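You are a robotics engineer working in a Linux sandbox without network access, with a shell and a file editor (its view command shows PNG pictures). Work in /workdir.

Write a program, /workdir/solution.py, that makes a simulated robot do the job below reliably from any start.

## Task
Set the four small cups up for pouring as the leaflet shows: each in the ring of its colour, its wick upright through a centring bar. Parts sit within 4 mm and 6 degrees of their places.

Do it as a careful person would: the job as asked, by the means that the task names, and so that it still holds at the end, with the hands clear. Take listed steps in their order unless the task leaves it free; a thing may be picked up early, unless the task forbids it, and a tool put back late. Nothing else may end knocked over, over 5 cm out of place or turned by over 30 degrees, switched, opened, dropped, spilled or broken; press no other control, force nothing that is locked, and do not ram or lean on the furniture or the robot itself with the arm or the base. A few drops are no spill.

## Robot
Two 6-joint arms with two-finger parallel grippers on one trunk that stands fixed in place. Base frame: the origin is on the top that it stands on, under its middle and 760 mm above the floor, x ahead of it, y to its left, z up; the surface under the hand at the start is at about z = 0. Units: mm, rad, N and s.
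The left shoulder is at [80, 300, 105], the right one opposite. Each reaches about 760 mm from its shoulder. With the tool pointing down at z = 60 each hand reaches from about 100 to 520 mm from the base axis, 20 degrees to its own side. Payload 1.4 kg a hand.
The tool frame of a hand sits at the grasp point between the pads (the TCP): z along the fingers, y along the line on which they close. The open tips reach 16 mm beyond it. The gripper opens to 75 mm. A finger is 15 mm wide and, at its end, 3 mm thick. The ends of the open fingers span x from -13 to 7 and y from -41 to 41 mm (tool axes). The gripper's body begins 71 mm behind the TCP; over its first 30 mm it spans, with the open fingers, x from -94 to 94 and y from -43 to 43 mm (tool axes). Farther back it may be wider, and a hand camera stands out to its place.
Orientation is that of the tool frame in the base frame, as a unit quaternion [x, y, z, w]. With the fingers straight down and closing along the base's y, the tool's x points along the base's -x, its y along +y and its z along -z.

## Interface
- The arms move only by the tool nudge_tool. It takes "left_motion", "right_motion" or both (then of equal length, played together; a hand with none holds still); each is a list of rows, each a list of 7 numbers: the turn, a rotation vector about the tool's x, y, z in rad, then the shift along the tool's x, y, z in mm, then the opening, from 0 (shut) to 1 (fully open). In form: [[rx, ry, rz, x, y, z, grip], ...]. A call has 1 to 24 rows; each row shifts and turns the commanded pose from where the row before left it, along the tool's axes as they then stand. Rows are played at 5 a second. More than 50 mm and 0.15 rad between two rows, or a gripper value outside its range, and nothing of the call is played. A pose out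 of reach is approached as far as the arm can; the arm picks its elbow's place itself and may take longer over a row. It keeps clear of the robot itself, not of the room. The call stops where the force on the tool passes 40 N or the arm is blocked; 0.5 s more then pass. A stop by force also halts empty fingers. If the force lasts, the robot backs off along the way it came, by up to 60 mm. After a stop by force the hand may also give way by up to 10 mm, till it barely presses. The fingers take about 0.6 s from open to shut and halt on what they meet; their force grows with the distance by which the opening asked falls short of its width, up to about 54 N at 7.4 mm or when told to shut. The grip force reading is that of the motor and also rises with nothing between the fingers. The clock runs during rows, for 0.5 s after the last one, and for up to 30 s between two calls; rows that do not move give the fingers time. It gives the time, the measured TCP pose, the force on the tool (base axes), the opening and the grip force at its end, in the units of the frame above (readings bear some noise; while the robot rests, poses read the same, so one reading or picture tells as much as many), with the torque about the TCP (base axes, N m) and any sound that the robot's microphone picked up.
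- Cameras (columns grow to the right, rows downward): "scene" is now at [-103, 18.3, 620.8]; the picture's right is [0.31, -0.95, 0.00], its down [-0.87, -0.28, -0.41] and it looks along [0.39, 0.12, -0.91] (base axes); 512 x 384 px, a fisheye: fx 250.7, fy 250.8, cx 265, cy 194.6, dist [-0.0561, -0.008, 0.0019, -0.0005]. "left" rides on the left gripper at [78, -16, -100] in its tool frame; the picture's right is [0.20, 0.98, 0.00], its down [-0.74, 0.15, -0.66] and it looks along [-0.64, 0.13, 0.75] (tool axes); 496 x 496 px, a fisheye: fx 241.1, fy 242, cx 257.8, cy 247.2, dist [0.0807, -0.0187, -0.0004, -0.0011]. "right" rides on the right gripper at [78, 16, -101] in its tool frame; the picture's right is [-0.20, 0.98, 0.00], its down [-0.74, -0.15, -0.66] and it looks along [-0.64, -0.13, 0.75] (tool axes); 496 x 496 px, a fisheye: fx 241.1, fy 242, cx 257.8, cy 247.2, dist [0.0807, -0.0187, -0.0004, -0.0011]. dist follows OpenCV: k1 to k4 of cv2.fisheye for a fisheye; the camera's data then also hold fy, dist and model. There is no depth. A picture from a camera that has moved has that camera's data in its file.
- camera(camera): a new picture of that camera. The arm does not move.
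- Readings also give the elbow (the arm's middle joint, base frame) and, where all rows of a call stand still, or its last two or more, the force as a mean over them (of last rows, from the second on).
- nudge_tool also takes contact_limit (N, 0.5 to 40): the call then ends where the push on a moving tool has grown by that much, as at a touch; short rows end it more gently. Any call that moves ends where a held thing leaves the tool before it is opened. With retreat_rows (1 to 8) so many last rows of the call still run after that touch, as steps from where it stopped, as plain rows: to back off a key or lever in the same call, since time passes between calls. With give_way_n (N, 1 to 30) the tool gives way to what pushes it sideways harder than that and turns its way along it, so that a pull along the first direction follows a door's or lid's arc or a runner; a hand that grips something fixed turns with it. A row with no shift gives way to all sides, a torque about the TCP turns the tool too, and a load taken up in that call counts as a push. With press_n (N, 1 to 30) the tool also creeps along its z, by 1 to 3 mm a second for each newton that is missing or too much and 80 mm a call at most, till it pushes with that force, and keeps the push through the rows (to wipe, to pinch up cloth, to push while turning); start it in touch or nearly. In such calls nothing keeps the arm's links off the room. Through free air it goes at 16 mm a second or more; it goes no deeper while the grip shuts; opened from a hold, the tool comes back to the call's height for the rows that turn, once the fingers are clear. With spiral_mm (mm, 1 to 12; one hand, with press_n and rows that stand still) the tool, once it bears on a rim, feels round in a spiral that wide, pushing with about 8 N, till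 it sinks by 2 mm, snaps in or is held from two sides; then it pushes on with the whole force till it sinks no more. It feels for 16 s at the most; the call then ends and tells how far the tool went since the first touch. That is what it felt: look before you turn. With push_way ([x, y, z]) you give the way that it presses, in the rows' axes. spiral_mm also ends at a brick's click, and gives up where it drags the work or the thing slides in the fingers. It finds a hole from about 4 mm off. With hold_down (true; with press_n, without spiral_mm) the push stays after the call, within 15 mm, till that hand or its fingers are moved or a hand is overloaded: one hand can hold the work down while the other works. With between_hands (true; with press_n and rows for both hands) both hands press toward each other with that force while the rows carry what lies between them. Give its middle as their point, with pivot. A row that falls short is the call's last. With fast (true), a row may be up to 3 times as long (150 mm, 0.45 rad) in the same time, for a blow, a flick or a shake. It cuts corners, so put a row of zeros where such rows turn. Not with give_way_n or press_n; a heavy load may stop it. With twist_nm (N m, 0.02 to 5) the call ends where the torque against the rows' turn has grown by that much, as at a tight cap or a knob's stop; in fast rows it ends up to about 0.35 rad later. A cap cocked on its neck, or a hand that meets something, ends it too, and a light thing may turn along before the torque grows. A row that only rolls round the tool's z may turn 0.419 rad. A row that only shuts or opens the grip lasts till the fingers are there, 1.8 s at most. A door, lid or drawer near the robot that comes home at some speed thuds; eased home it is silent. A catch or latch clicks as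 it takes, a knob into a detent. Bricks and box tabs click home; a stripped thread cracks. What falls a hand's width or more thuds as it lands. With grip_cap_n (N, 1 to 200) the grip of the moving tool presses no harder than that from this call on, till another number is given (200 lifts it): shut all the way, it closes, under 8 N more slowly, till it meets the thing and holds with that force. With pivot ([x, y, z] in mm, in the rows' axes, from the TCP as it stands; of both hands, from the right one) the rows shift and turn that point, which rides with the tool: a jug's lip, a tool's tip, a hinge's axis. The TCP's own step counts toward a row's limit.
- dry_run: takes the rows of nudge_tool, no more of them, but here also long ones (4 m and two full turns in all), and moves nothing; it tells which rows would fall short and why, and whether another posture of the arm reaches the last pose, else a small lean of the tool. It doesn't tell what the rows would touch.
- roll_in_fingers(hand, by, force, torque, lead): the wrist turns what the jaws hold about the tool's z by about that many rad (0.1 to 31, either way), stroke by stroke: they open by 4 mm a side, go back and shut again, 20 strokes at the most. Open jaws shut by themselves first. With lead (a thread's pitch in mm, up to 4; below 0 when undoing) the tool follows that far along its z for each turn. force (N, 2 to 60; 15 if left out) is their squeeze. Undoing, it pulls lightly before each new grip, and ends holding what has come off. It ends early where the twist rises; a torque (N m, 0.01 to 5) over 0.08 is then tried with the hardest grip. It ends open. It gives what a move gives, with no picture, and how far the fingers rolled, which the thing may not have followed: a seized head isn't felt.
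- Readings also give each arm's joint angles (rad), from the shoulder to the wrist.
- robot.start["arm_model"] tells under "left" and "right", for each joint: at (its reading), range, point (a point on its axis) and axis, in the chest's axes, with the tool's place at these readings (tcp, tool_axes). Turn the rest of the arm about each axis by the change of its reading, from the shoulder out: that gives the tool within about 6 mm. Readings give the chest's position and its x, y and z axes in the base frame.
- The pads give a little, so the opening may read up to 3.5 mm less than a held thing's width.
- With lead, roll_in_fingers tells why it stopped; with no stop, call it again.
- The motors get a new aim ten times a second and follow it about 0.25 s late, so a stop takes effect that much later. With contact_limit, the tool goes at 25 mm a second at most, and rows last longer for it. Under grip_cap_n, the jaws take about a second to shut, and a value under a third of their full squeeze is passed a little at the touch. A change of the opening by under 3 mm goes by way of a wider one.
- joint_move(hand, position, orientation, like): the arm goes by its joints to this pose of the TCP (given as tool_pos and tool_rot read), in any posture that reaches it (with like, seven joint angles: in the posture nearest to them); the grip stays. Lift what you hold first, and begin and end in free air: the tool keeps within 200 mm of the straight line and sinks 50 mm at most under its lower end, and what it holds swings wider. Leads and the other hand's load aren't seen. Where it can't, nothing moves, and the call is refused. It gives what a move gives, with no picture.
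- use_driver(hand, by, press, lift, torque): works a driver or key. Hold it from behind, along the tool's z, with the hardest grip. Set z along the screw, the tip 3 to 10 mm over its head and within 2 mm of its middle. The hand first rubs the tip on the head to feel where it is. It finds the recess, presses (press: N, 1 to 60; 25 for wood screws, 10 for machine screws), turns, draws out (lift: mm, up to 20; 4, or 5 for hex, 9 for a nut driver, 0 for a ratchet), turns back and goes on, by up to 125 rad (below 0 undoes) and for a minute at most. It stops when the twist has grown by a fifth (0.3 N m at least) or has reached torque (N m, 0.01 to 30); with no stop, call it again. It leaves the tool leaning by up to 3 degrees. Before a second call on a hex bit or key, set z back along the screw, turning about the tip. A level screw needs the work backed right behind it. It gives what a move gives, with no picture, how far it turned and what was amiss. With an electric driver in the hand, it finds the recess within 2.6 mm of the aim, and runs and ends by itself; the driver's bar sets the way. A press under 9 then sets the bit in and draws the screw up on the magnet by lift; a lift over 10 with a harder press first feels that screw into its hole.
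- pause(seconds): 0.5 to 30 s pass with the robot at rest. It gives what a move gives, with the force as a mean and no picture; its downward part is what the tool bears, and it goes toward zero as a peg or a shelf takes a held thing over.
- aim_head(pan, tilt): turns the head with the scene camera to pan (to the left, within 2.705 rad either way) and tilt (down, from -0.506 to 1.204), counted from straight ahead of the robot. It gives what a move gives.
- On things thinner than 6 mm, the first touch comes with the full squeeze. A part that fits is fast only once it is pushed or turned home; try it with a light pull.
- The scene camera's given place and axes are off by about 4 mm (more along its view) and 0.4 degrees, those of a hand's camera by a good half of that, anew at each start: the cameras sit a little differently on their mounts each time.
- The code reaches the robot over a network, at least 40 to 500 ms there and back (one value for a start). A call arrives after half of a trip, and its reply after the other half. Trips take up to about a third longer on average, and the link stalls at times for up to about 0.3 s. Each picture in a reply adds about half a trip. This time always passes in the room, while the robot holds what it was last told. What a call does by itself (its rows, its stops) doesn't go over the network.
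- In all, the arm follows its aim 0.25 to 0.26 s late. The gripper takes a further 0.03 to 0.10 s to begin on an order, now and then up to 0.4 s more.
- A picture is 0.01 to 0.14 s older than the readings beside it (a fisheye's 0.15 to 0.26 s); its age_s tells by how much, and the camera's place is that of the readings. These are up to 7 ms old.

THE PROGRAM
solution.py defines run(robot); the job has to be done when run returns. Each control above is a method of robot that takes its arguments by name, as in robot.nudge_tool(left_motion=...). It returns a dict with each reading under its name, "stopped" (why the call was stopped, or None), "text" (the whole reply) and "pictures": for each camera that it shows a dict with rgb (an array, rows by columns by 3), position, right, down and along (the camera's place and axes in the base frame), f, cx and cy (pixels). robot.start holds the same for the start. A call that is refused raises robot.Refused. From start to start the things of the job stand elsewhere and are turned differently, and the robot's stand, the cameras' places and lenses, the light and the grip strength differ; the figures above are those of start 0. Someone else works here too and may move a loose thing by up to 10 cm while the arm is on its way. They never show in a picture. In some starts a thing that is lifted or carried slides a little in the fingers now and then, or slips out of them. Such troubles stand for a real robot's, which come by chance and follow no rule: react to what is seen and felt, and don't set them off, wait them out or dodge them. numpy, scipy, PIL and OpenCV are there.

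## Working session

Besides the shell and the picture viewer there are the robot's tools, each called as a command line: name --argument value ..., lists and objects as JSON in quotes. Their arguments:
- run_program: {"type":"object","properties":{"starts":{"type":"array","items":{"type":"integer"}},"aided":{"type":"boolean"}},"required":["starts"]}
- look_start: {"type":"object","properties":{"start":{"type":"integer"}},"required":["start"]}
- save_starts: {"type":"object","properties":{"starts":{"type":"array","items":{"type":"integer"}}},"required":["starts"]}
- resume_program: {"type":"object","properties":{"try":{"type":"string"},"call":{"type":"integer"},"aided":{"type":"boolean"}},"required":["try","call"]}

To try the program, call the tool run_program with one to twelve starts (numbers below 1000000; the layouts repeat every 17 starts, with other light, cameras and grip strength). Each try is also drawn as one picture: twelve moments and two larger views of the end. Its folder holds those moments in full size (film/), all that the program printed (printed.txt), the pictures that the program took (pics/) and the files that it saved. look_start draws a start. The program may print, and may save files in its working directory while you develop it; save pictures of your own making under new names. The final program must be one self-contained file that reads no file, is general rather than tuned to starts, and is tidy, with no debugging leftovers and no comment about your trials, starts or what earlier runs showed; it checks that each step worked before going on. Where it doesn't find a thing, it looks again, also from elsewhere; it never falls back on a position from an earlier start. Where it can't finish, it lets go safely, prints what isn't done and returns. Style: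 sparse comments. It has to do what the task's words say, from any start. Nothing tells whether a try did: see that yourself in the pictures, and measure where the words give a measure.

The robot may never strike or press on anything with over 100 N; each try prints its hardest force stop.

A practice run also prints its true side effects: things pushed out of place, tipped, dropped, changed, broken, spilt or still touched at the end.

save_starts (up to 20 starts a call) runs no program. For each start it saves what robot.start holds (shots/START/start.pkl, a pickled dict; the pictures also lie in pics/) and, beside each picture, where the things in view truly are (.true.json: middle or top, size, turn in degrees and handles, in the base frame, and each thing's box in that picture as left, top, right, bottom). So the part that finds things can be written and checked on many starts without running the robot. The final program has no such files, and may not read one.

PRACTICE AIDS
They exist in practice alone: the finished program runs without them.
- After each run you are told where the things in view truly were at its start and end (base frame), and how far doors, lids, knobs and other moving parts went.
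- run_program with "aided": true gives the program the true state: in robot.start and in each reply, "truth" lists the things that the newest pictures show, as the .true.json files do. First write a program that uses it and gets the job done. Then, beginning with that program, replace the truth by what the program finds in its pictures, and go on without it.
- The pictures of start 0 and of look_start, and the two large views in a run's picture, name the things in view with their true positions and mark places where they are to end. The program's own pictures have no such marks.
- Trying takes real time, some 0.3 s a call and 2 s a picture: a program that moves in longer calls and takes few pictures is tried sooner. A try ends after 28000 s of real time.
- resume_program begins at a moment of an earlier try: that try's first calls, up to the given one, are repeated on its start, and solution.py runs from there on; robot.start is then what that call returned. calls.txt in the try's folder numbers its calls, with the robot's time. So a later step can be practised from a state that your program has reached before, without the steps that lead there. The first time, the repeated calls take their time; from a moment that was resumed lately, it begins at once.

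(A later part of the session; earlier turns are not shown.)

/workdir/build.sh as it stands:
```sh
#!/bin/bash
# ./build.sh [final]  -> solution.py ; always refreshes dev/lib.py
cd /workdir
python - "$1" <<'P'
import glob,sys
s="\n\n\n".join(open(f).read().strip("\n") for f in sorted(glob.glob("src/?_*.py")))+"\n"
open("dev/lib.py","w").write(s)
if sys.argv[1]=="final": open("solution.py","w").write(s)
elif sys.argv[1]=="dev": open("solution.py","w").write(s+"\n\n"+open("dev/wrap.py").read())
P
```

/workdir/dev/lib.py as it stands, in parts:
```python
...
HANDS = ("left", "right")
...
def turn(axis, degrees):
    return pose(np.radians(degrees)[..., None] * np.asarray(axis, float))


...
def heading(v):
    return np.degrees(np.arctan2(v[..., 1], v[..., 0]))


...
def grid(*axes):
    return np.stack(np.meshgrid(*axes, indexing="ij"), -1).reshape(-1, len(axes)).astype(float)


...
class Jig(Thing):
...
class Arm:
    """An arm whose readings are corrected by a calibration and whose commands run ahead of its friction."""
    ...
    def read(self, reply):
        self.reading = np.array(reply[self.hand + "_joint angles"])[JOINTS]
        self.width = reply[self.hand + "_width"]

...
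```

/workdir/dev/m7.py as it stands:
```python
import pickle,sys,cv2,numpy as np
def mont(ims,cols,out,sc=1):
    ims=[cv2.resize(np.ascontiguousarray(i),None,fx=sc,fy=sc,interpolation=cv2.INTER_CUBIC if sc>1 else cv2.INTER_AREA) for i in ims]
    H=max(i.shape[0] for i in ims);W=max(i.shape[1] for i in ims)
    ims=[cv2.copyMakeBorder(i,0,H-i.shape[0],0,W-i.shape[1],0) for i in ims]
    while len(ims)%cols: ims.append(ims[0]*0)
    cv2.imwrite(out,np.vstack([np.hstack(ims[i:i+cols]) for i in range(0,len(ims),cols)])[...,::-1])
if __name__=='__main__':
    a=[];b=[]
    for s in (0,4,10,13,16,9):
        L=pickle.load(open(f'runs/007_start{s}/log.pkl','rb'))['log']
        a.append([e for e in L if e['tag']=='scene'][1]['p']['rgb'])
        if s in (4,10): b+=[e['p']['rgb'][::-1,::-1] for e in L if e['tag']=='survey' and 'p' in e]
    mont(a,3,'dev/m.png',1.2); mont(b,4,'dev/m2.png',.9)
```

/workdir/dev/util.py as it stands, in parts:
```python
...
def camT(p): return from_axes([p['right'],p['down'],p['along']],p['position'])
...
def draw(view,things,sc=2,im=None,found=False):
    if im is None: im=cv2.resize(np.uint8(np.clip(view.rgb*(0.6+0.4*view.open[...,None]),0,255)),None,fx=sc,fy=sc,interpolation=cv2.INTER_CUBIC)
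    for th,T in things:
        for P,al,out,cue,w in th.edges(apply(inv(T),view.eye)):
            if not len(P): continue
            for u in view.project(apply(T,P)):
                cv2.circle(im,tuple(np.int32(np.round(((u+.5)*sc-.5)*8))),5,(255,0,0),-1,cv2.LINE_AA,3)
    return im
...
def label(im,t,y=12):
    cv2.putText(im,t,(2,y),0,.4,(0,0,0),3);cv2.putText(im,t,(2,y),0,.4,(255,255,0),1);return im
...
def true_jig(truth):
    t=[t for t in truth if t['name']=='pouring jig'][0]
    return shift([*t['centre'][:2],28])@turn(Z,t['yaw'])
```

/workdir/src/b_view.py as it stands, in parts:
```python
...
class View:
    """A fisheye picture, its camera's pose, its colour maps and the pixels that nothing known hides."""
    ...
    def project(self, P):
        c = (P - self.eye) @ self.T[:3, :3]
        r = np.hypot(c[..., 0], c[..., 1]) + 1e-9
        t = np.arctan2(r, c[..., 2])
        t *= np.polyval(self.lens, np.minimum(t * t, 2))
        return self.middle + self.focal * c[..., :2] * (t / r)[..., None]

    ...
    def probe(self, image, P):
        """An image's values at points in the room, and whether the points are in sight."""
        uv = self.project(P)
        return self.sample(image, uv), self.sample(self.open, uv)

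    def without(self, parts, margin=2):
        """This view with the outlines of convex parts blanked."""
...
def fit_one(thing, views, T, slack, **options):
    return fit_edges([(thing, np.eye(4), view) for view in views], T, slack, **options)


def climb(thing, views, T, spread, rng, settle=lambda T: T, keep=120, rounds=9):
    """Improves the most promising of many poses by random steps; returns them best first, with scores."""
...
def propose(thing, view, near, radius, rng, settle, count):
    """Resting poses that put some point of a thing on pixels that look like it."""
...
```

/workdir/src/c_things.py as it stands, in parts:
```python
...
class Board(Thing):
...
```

```bash
cd /workdir && cat > src/e_room.py <<'E'
# ---------------------------------------------------------------- height maps

CELL, CORNER, CELLS = 2.0, np.array([-200.0, -950.0]), np.array([500, 950])


def lookup(heights, P):
    i = np.clip(((P[..., :2] - CORNER) / CELL + 0.5).astype(int), 0, CELLS - 1)
    return heights[i[..., 0], i[..., 1]]


def raster(parts):
    """A height map of convex parts, each painted over the earlier ones at the height of its top."""
    heights = np.zeros(CELLS, np.float32)
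    for P in parts:
        outline = cv2.convexHull(np.int32(np.round((P[:, 1::-1] - CORNER[::-1]) / CELL * 16)))
        cv2.fillConvexPoly(heights, outline, float(P[:, 2].max()), shift=4)
    return heights


def disc(radius):
    return cv2.getStructuringElement(cv2.MORPH_ELLIPSE, (2 * radius + 1,) * 2)


def clutter_in(view, known):
    """How high things that are neither table nor known may rise, as far as one view from above tells."""
    view = view.without(known, 3)
    rgb = cv2.GaussianBlur(view.rgb, (0, 0), 1) + 10
    light = np.log(rgb.mean(-1))
    tint = np.log(rgb) - light[..., None]
    values, seen = view.probe(np.dstack([tint, light]), grid(np.arange(100, 480, 10), np.arange(-550, 550, 10), [0]))
    usual = np.median(values[seen > 0.9], 0)
    odd = np.linalg.norm(tint - usual[:3], axis=-1) > 0.55 * np.linalg.norm(usual[:3]) + 0.01
    odd |= light < usual[3] - 0.75
    odd = cv2.morphologyEx(np.uint8(odd & (view.open > 0)), cv2.MORPH_OPEN, disc(2))
    odd = np.float32(cv2.morphologyEx(odd, cv2.MORPH_CLOSE, disc(5)))
    P = grid(*[CORNER[k] + CELL * np.arange(0, CELLS[k], 2) for k in (0, 1)], [0])
    inside = [view.probe(odd, P + z * Z)[0] > 0.5 for z in range(0, 300, 15)]
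    heights = 15 * np.cumprod(inside, 0).sum(0).reshape(CELLS // 2)
    return cv2.dilate(np.float32(heights).repeat(2, 0).repeat(2, 1), disc(4))
E
./build.sh; cat > dev/v1.py <<'E'
from util import *
ims=[];maps=[]
def arms_outline(start,qs):
    out=[]
    class R: pass
    r=R(); r.start=start
    for h in HANDS:
        a=Arm(r,h); a.reading=a.command=qs[h]; out+=a.outline()
    return out
def flat(th):
    def f(T):
        T=T.copy(); R=turn(Z,heading(T[...,:3,0])); R[...,:2,3]=T[...,:2,3]; R[...,2,3]=th.top; return R
    return f
for s in (0,3,4,6,7,9,10,11,13,14,15,16):
    D=pickle.load(open(f'../runs/007_start{s}/log.pkl','rb')); L=D['log']
    e=[e for e in L if e['tag']=='scene'][1]
    v0=View(e['p'],camT(e['p'])); arms=arms_outline(D['start'],e['qs']); v=v0.without(arms)
    t=time.time()
    J=Jig(); T=propose(J,v,np.array([250,0]),450,rng,flat(J),3000)
    T,sc=climb(J,[v],T,np.array([6,6,0,0,0,5]),rng,flat(J),keep=30)
    f=fit_one(J,[v],T[0],np.array([8,8,.5,.2,.2,4])); J.T=f.T
    tj=true_jig(e['truth'])
    msg=f'{s} jig {sc[0]:.2f} {f.support:.2f} {f.T[:3,3]-tj[:3,3]} {time.time()-t:.1f}s'
    known=[J.outline]; th=[(J,J.T)]
    for k in range(3):
        B=Board(); vv=v.without(known)
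        T=propose(B,vv,np.array([250,0]),650,rng,flat(B),3000)
        T,sc=climb(B,[vv],T,np.array([15,15,0,0,0,8]),rng,flat(B),keep=40)
        f=fit_one(B,[vv],T[0],np.array([8,8,.5,.2,.2,3])); B.T=f.T
        msg+=f' | {sc[0]:.2f} {f.support:.2f} {f.seen:.2f} {f.T[:2,3].round()} {heading(f.T[:3,0]):.0f}'
        if k<2: known.append(B.outline); th.append((B,B.T))
    print(msg,f'{time.time()-t:.1f}s')
    ims.append(label(draw(v,th,1),str(s)))
    c=clutter_in(v,known)
    top=v0.probe(v0.rgb,grid(*[CORNER[k]+CELL*np.arange(CELLS[k]) for k in (0,1)],[0]))[0].reshape(*CELLS,3)
    top[...,0]=np.where(c>0,np.minimum(100+c,255),top[...,0]); top[...,1:]*=np.where(c>0,.5,1)[...,None]
    maps.append(label(np.ascontiguousarray(np.uint8(top)[::-1,::-1]),str(s)))
mont(ims,4,'m.png',1); mont(maps,3,'m2.png',.7)
E
cd dev && python v1.py
```

```text
0 jig 0.95 0.77 [1.08 7.13 0.4 ] 0.1s | 0.88 0.67 1.00 [ 310. -133.] 90 | 0.73 0.63 0.80 [310. 351.] -96 | 0.40 0.30 1.00 [ 663. -407.] -90 0.8s
3 jig 0.84 0.70 [9.56 3.62 0.54] 0.1s | 0.89 0.68 1.00 [ 331. -119.] 92 | 0.53 0.51 0.77 [314. 379.] -92 | 0.12 0.22 0.80 [-102.   65.] -81 0.6s
4 jig 0.51 0.55 [9.6  0.65 0.26] 0.2s | 0.80 0.67 1.00 [318.  70.] 90 | 0.71 0.75 0.66 [ 322. -441.] -90 | 0.11 0.25 0.80 [-103.   61.] -80 0.7s
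6 jig 0.90 0.72 [-2.58 -2.91  0.52] 0.1s | 0.63 0.54 1.00 [322.  64.] -86 | 0.59 0.72 0.62 [ 302. -441.] -92 | 0.20 0.61 0.52 [ 75. 631.] 89 0.6s
7 jig 0.78 0.68 [3.43 0.91 0.38] 0.1s | 0.64 0.68 0.64 [ 314. -442.] -90 | 0.57 0.60 1.00 [290.  55.] 92 | 0.07 0.08 0.29 [-300.   36.] -154 0.6s
9 jig 0.80 0.63 [8.47 1.89 0.54] 0.1s | 0.82 0.46 1.00 [307.  66.] 91 | 0.62 0.64 0.66 [ 320. -443.] -90 | 0.11 0.21 0.95 [-91.  67.] 100 0.6s
10 jig 0.91 0.70 [8.99 6.9  0.6 ] 0.1s | 0.88 0.75 1.00 [ 319. -135.] -90 | 0.45 0.54 0.80 [320. 373.] -90 | 0.21 0.42 1.00 [ 758. -451.] -90 0.6s
11 jig 0.87 0.75 [-2.07  1.09 -0.02] 0.1s | 0.72 0.65 0.79 [308. 368.] -90 | 0.69 0.55 1.00 [ 302. -131.] -87 | 0.40 0.34 1.00 [ 655. -376.] 90 0.7s
13 jig 0.93 0.70 [ 0.61 10.95  0.58] 0.1s | 0.92 0.66 1.00 [ 308. -131.] -90 | 0.61 0.55 0.79 [316. 382.] -90 | 0.20 0.29 1.00 [ 662. -405.] 90 0.7s
14 jig 0.87 0.74 [-2.73  1.45  0.47] 0.2s | 0.94 0.70 1.00 [ 312. -134.] 87 | 0.74 0.67 0.79 [305. 365.] 91 | 0.09 0.30 1.00 [ 703. -444.] 179 0.8s
15 jig 0.86 0.61 [ 5.82 -4.84  0.56] 0.1s | 0.81 0.58 1.00 [335.  69.] -91 | 0.54 0.61 0.62 [ 318. -458.] 91 | 0.10 0.27 1.00 [865.  77.] -87 0.7s
16 jig 0.66 0.61 [ 5.81 -1.87  0.47] 0.1s | 0.87 0.61 0.96 [ 316. -296.] 90 | 0.76 0.53 1.00 [329. 211.] 89 | 0.12 0.18 0.89 [-94.  55.] -78 0.9s
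```

View /workdir/dev/m.png

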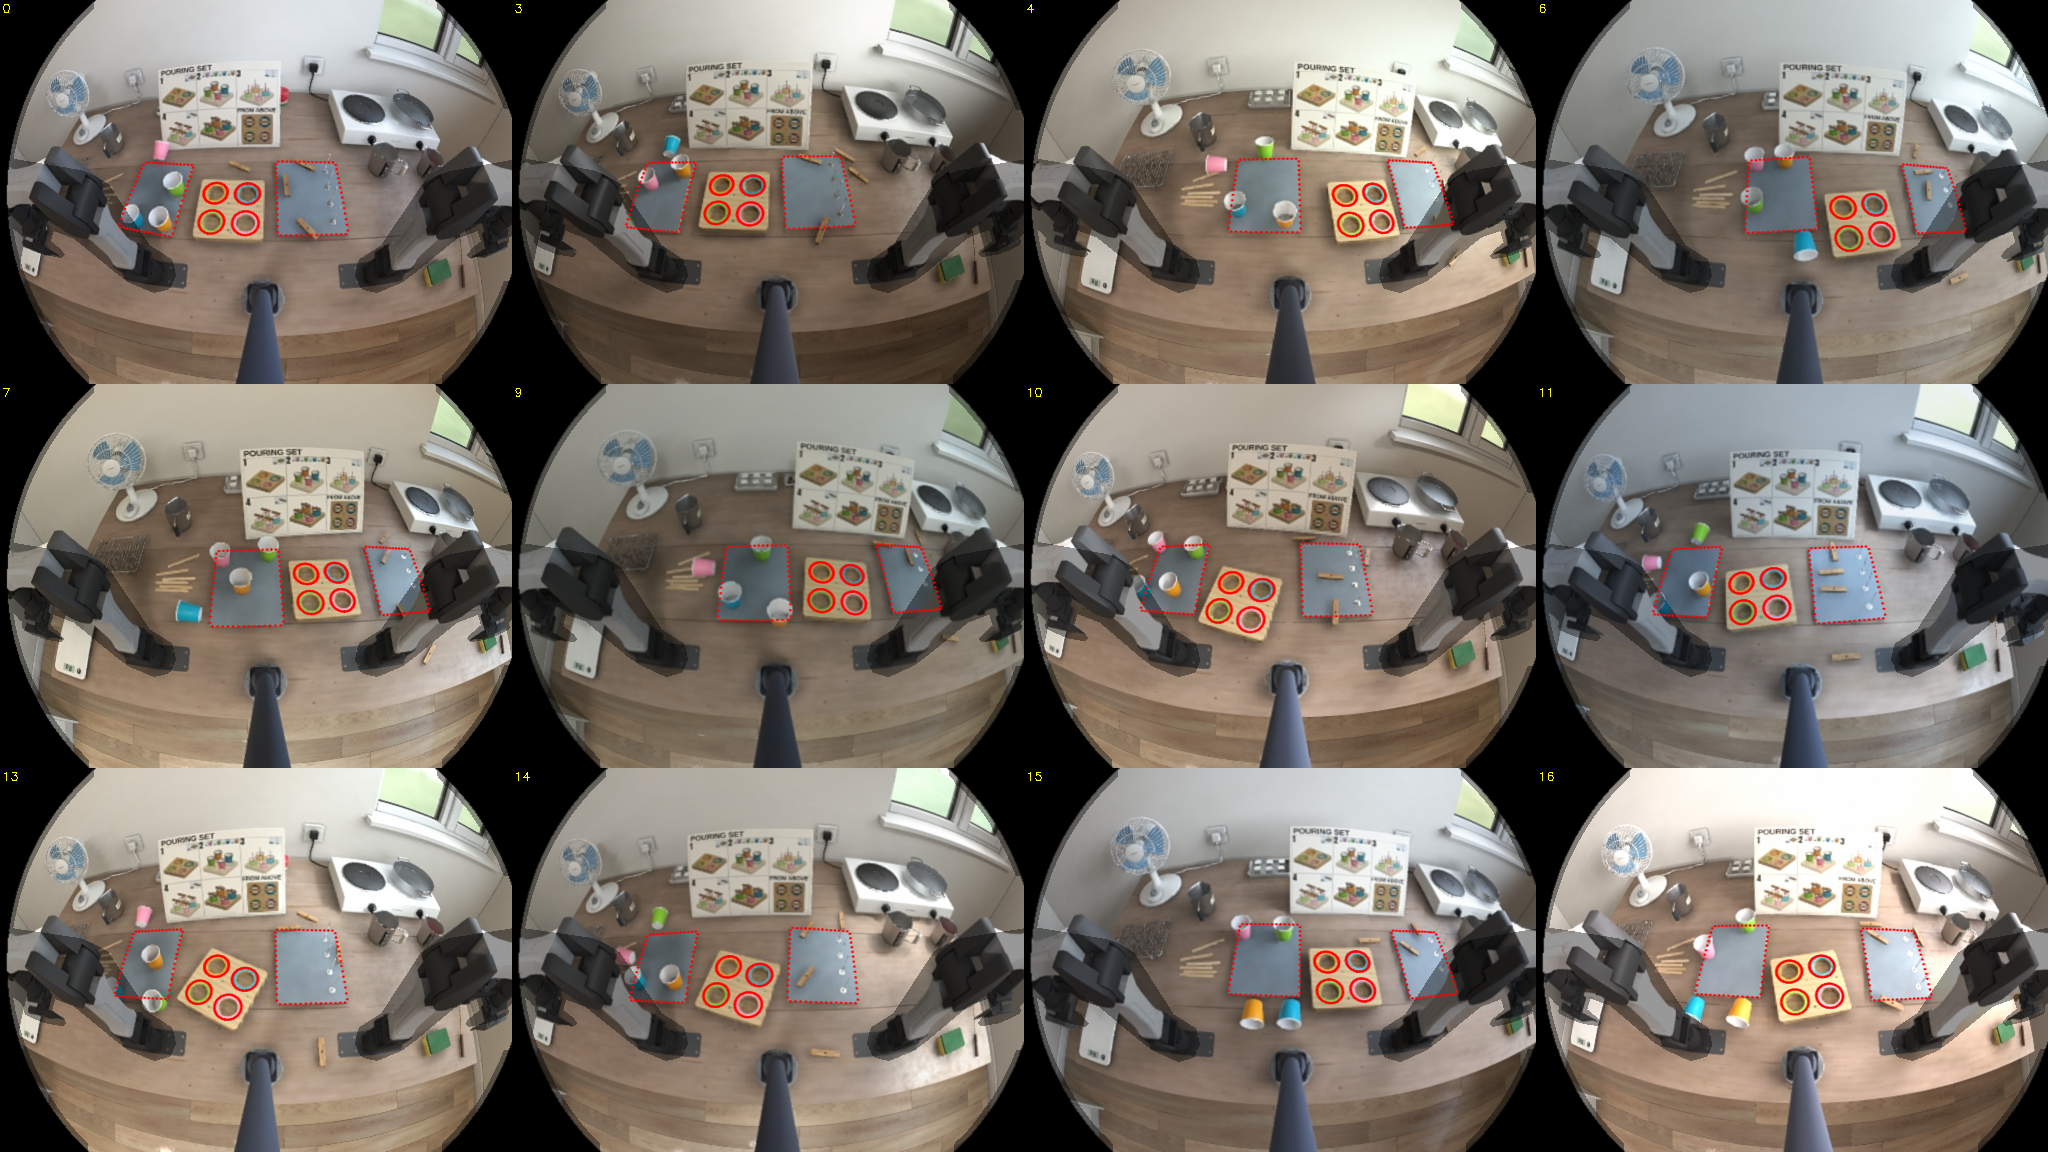

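View /workdir/dev/m2.png

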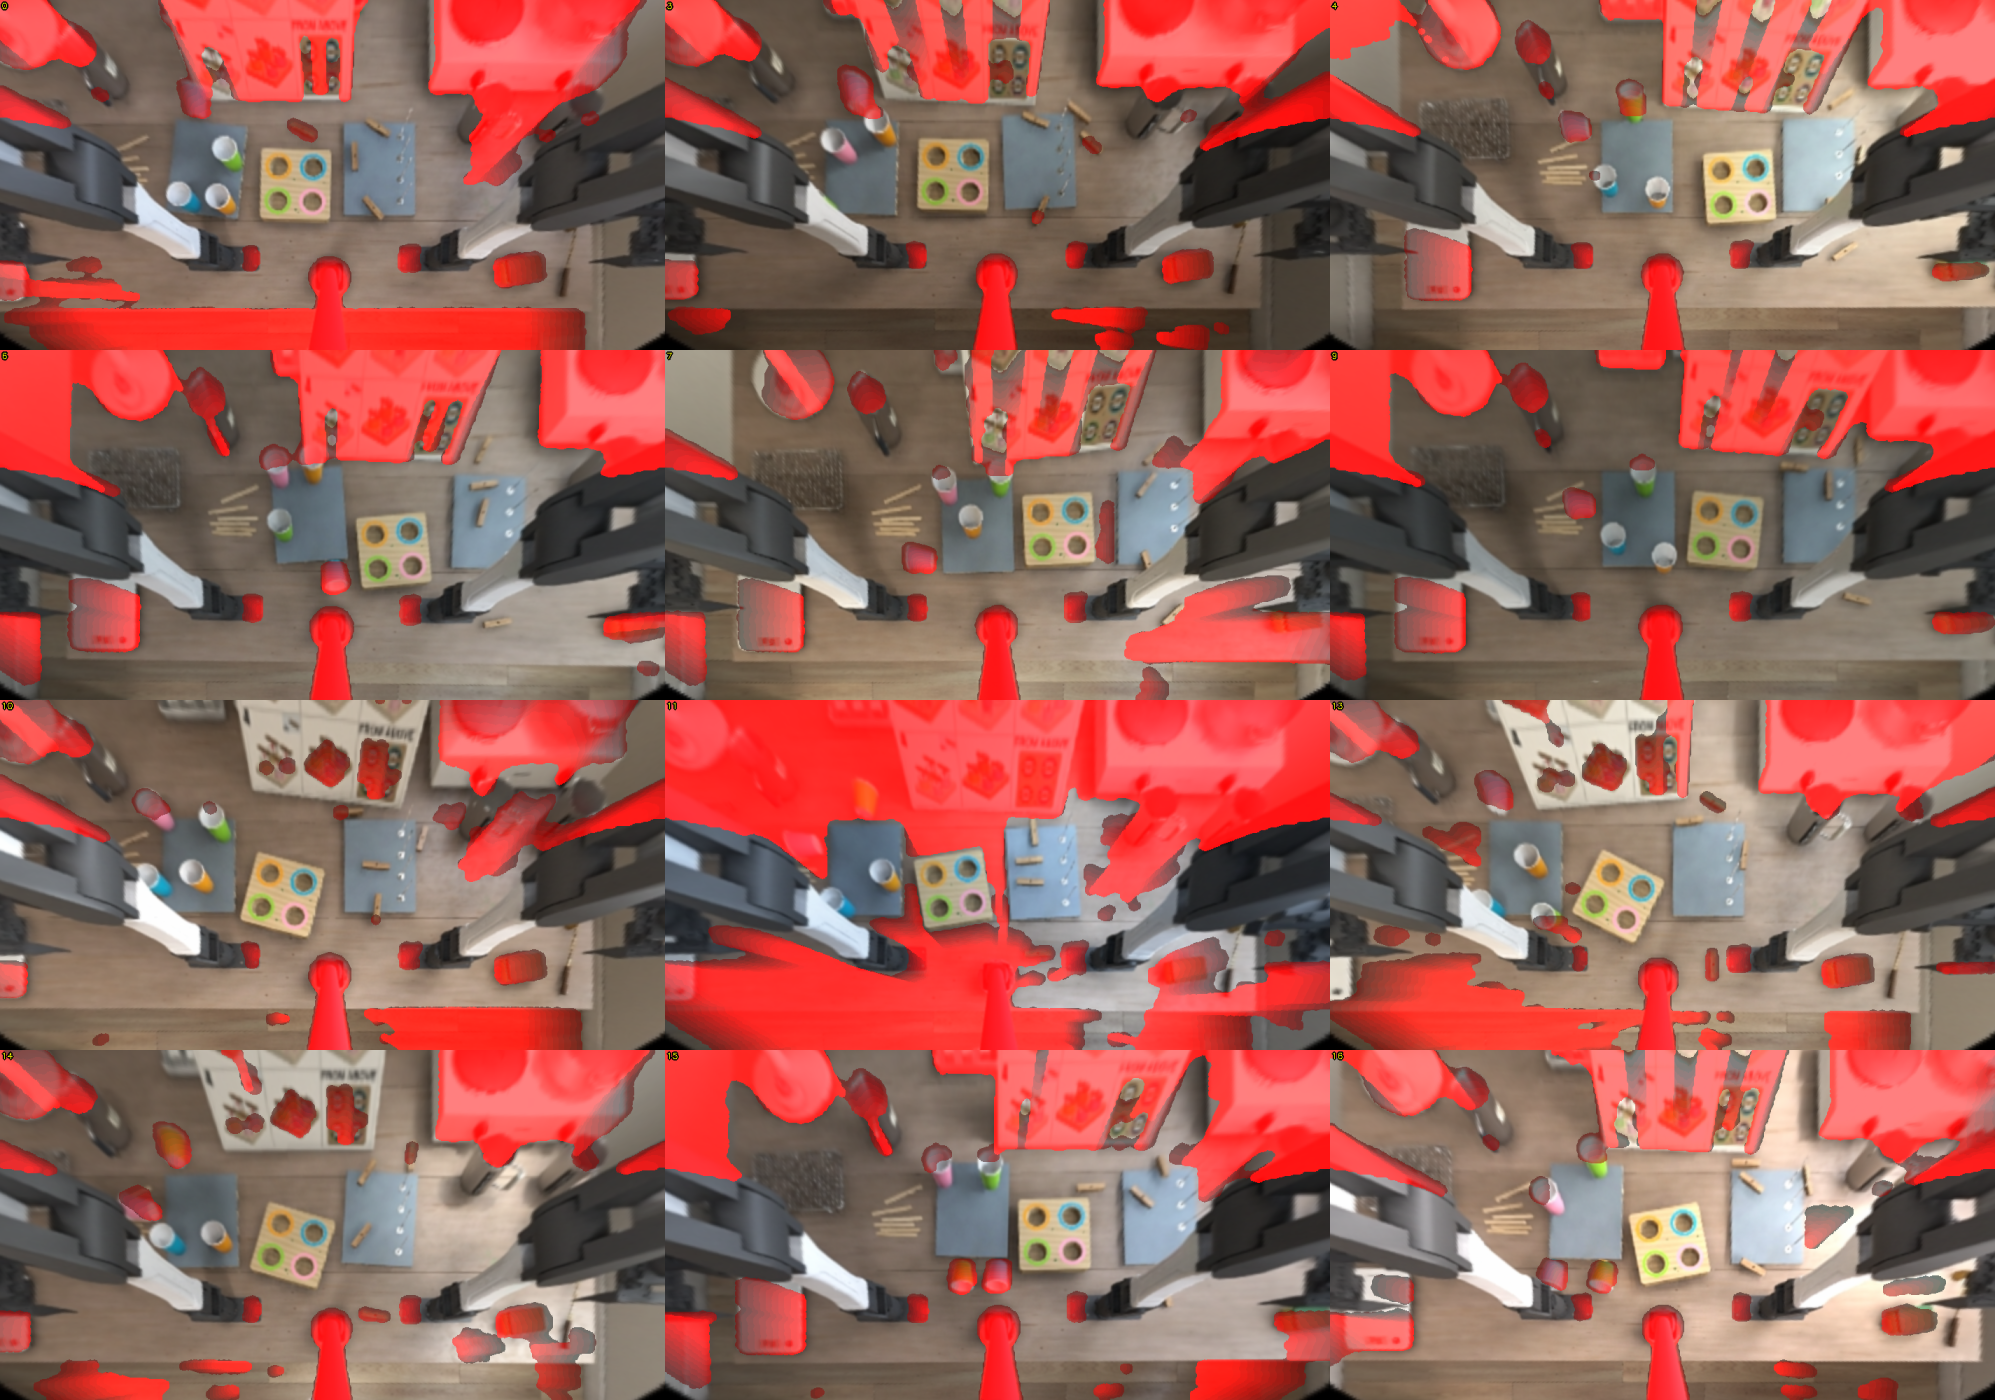

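```bash
cd /workdir && python - <<'E'
s=open('src/e_room.py').read()
i=s.index('def clutter_in')
s=s[:i]+'''def clutter_in(view, known, free):
    """How high unknown things may rise, from a view from above: the table is what no sharp edge cuts off from a free point."""
    view = view.without(known, 3)
    smooth = np.log(cv2.medianBlur(view.rgb, 5) + 15)
    slope = np.hypot(*(np.linalg.norm(cv2.Sobel(smooth, -1, k, 1 - k), axis=-1) for k in (0, 1))) / 8
    edges = cv2.dilate(np.uint8((slope > 0.06) & (view.open > 0)), disc(5))
    regions = cv2.connectedComponents(1 - edges, connectivity=4)[1]
    u, v = np.int32(view.project(free))
    odd = 1 - cv2.dilate(np.uint8(regions == regions[v, u]), disc(6))
    odd = np.float32(cv2.morphologyEx(odd, cv2.MORPH_OPEN, disc(2)))
    P = grid(*[CORNER[k] + CELL * np.arange(0, CELLS[k], 2) for k in (0, 1)], [0])
    inside = [view.probe(odd, P + z * Z)[0] > 0.5 for z in range(0, 300, 15)]
    heights = 15 * np.cumprod(inside, 0).sum(0).reshape(CELLS // 2)
    return cv2.dilate(np.float32(heights).repeat(2, 0).repeat(2, 1), disc(3))
'''
open('src/e_room.py','w').write(s)
E
./build.sh; cd dev; sed -i 's/c=clutter_in(v,known)/c=clutter_in(v,known,J.centre)/' v1.py; python v1.py >/dev/null
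```

```text
(no output)
```

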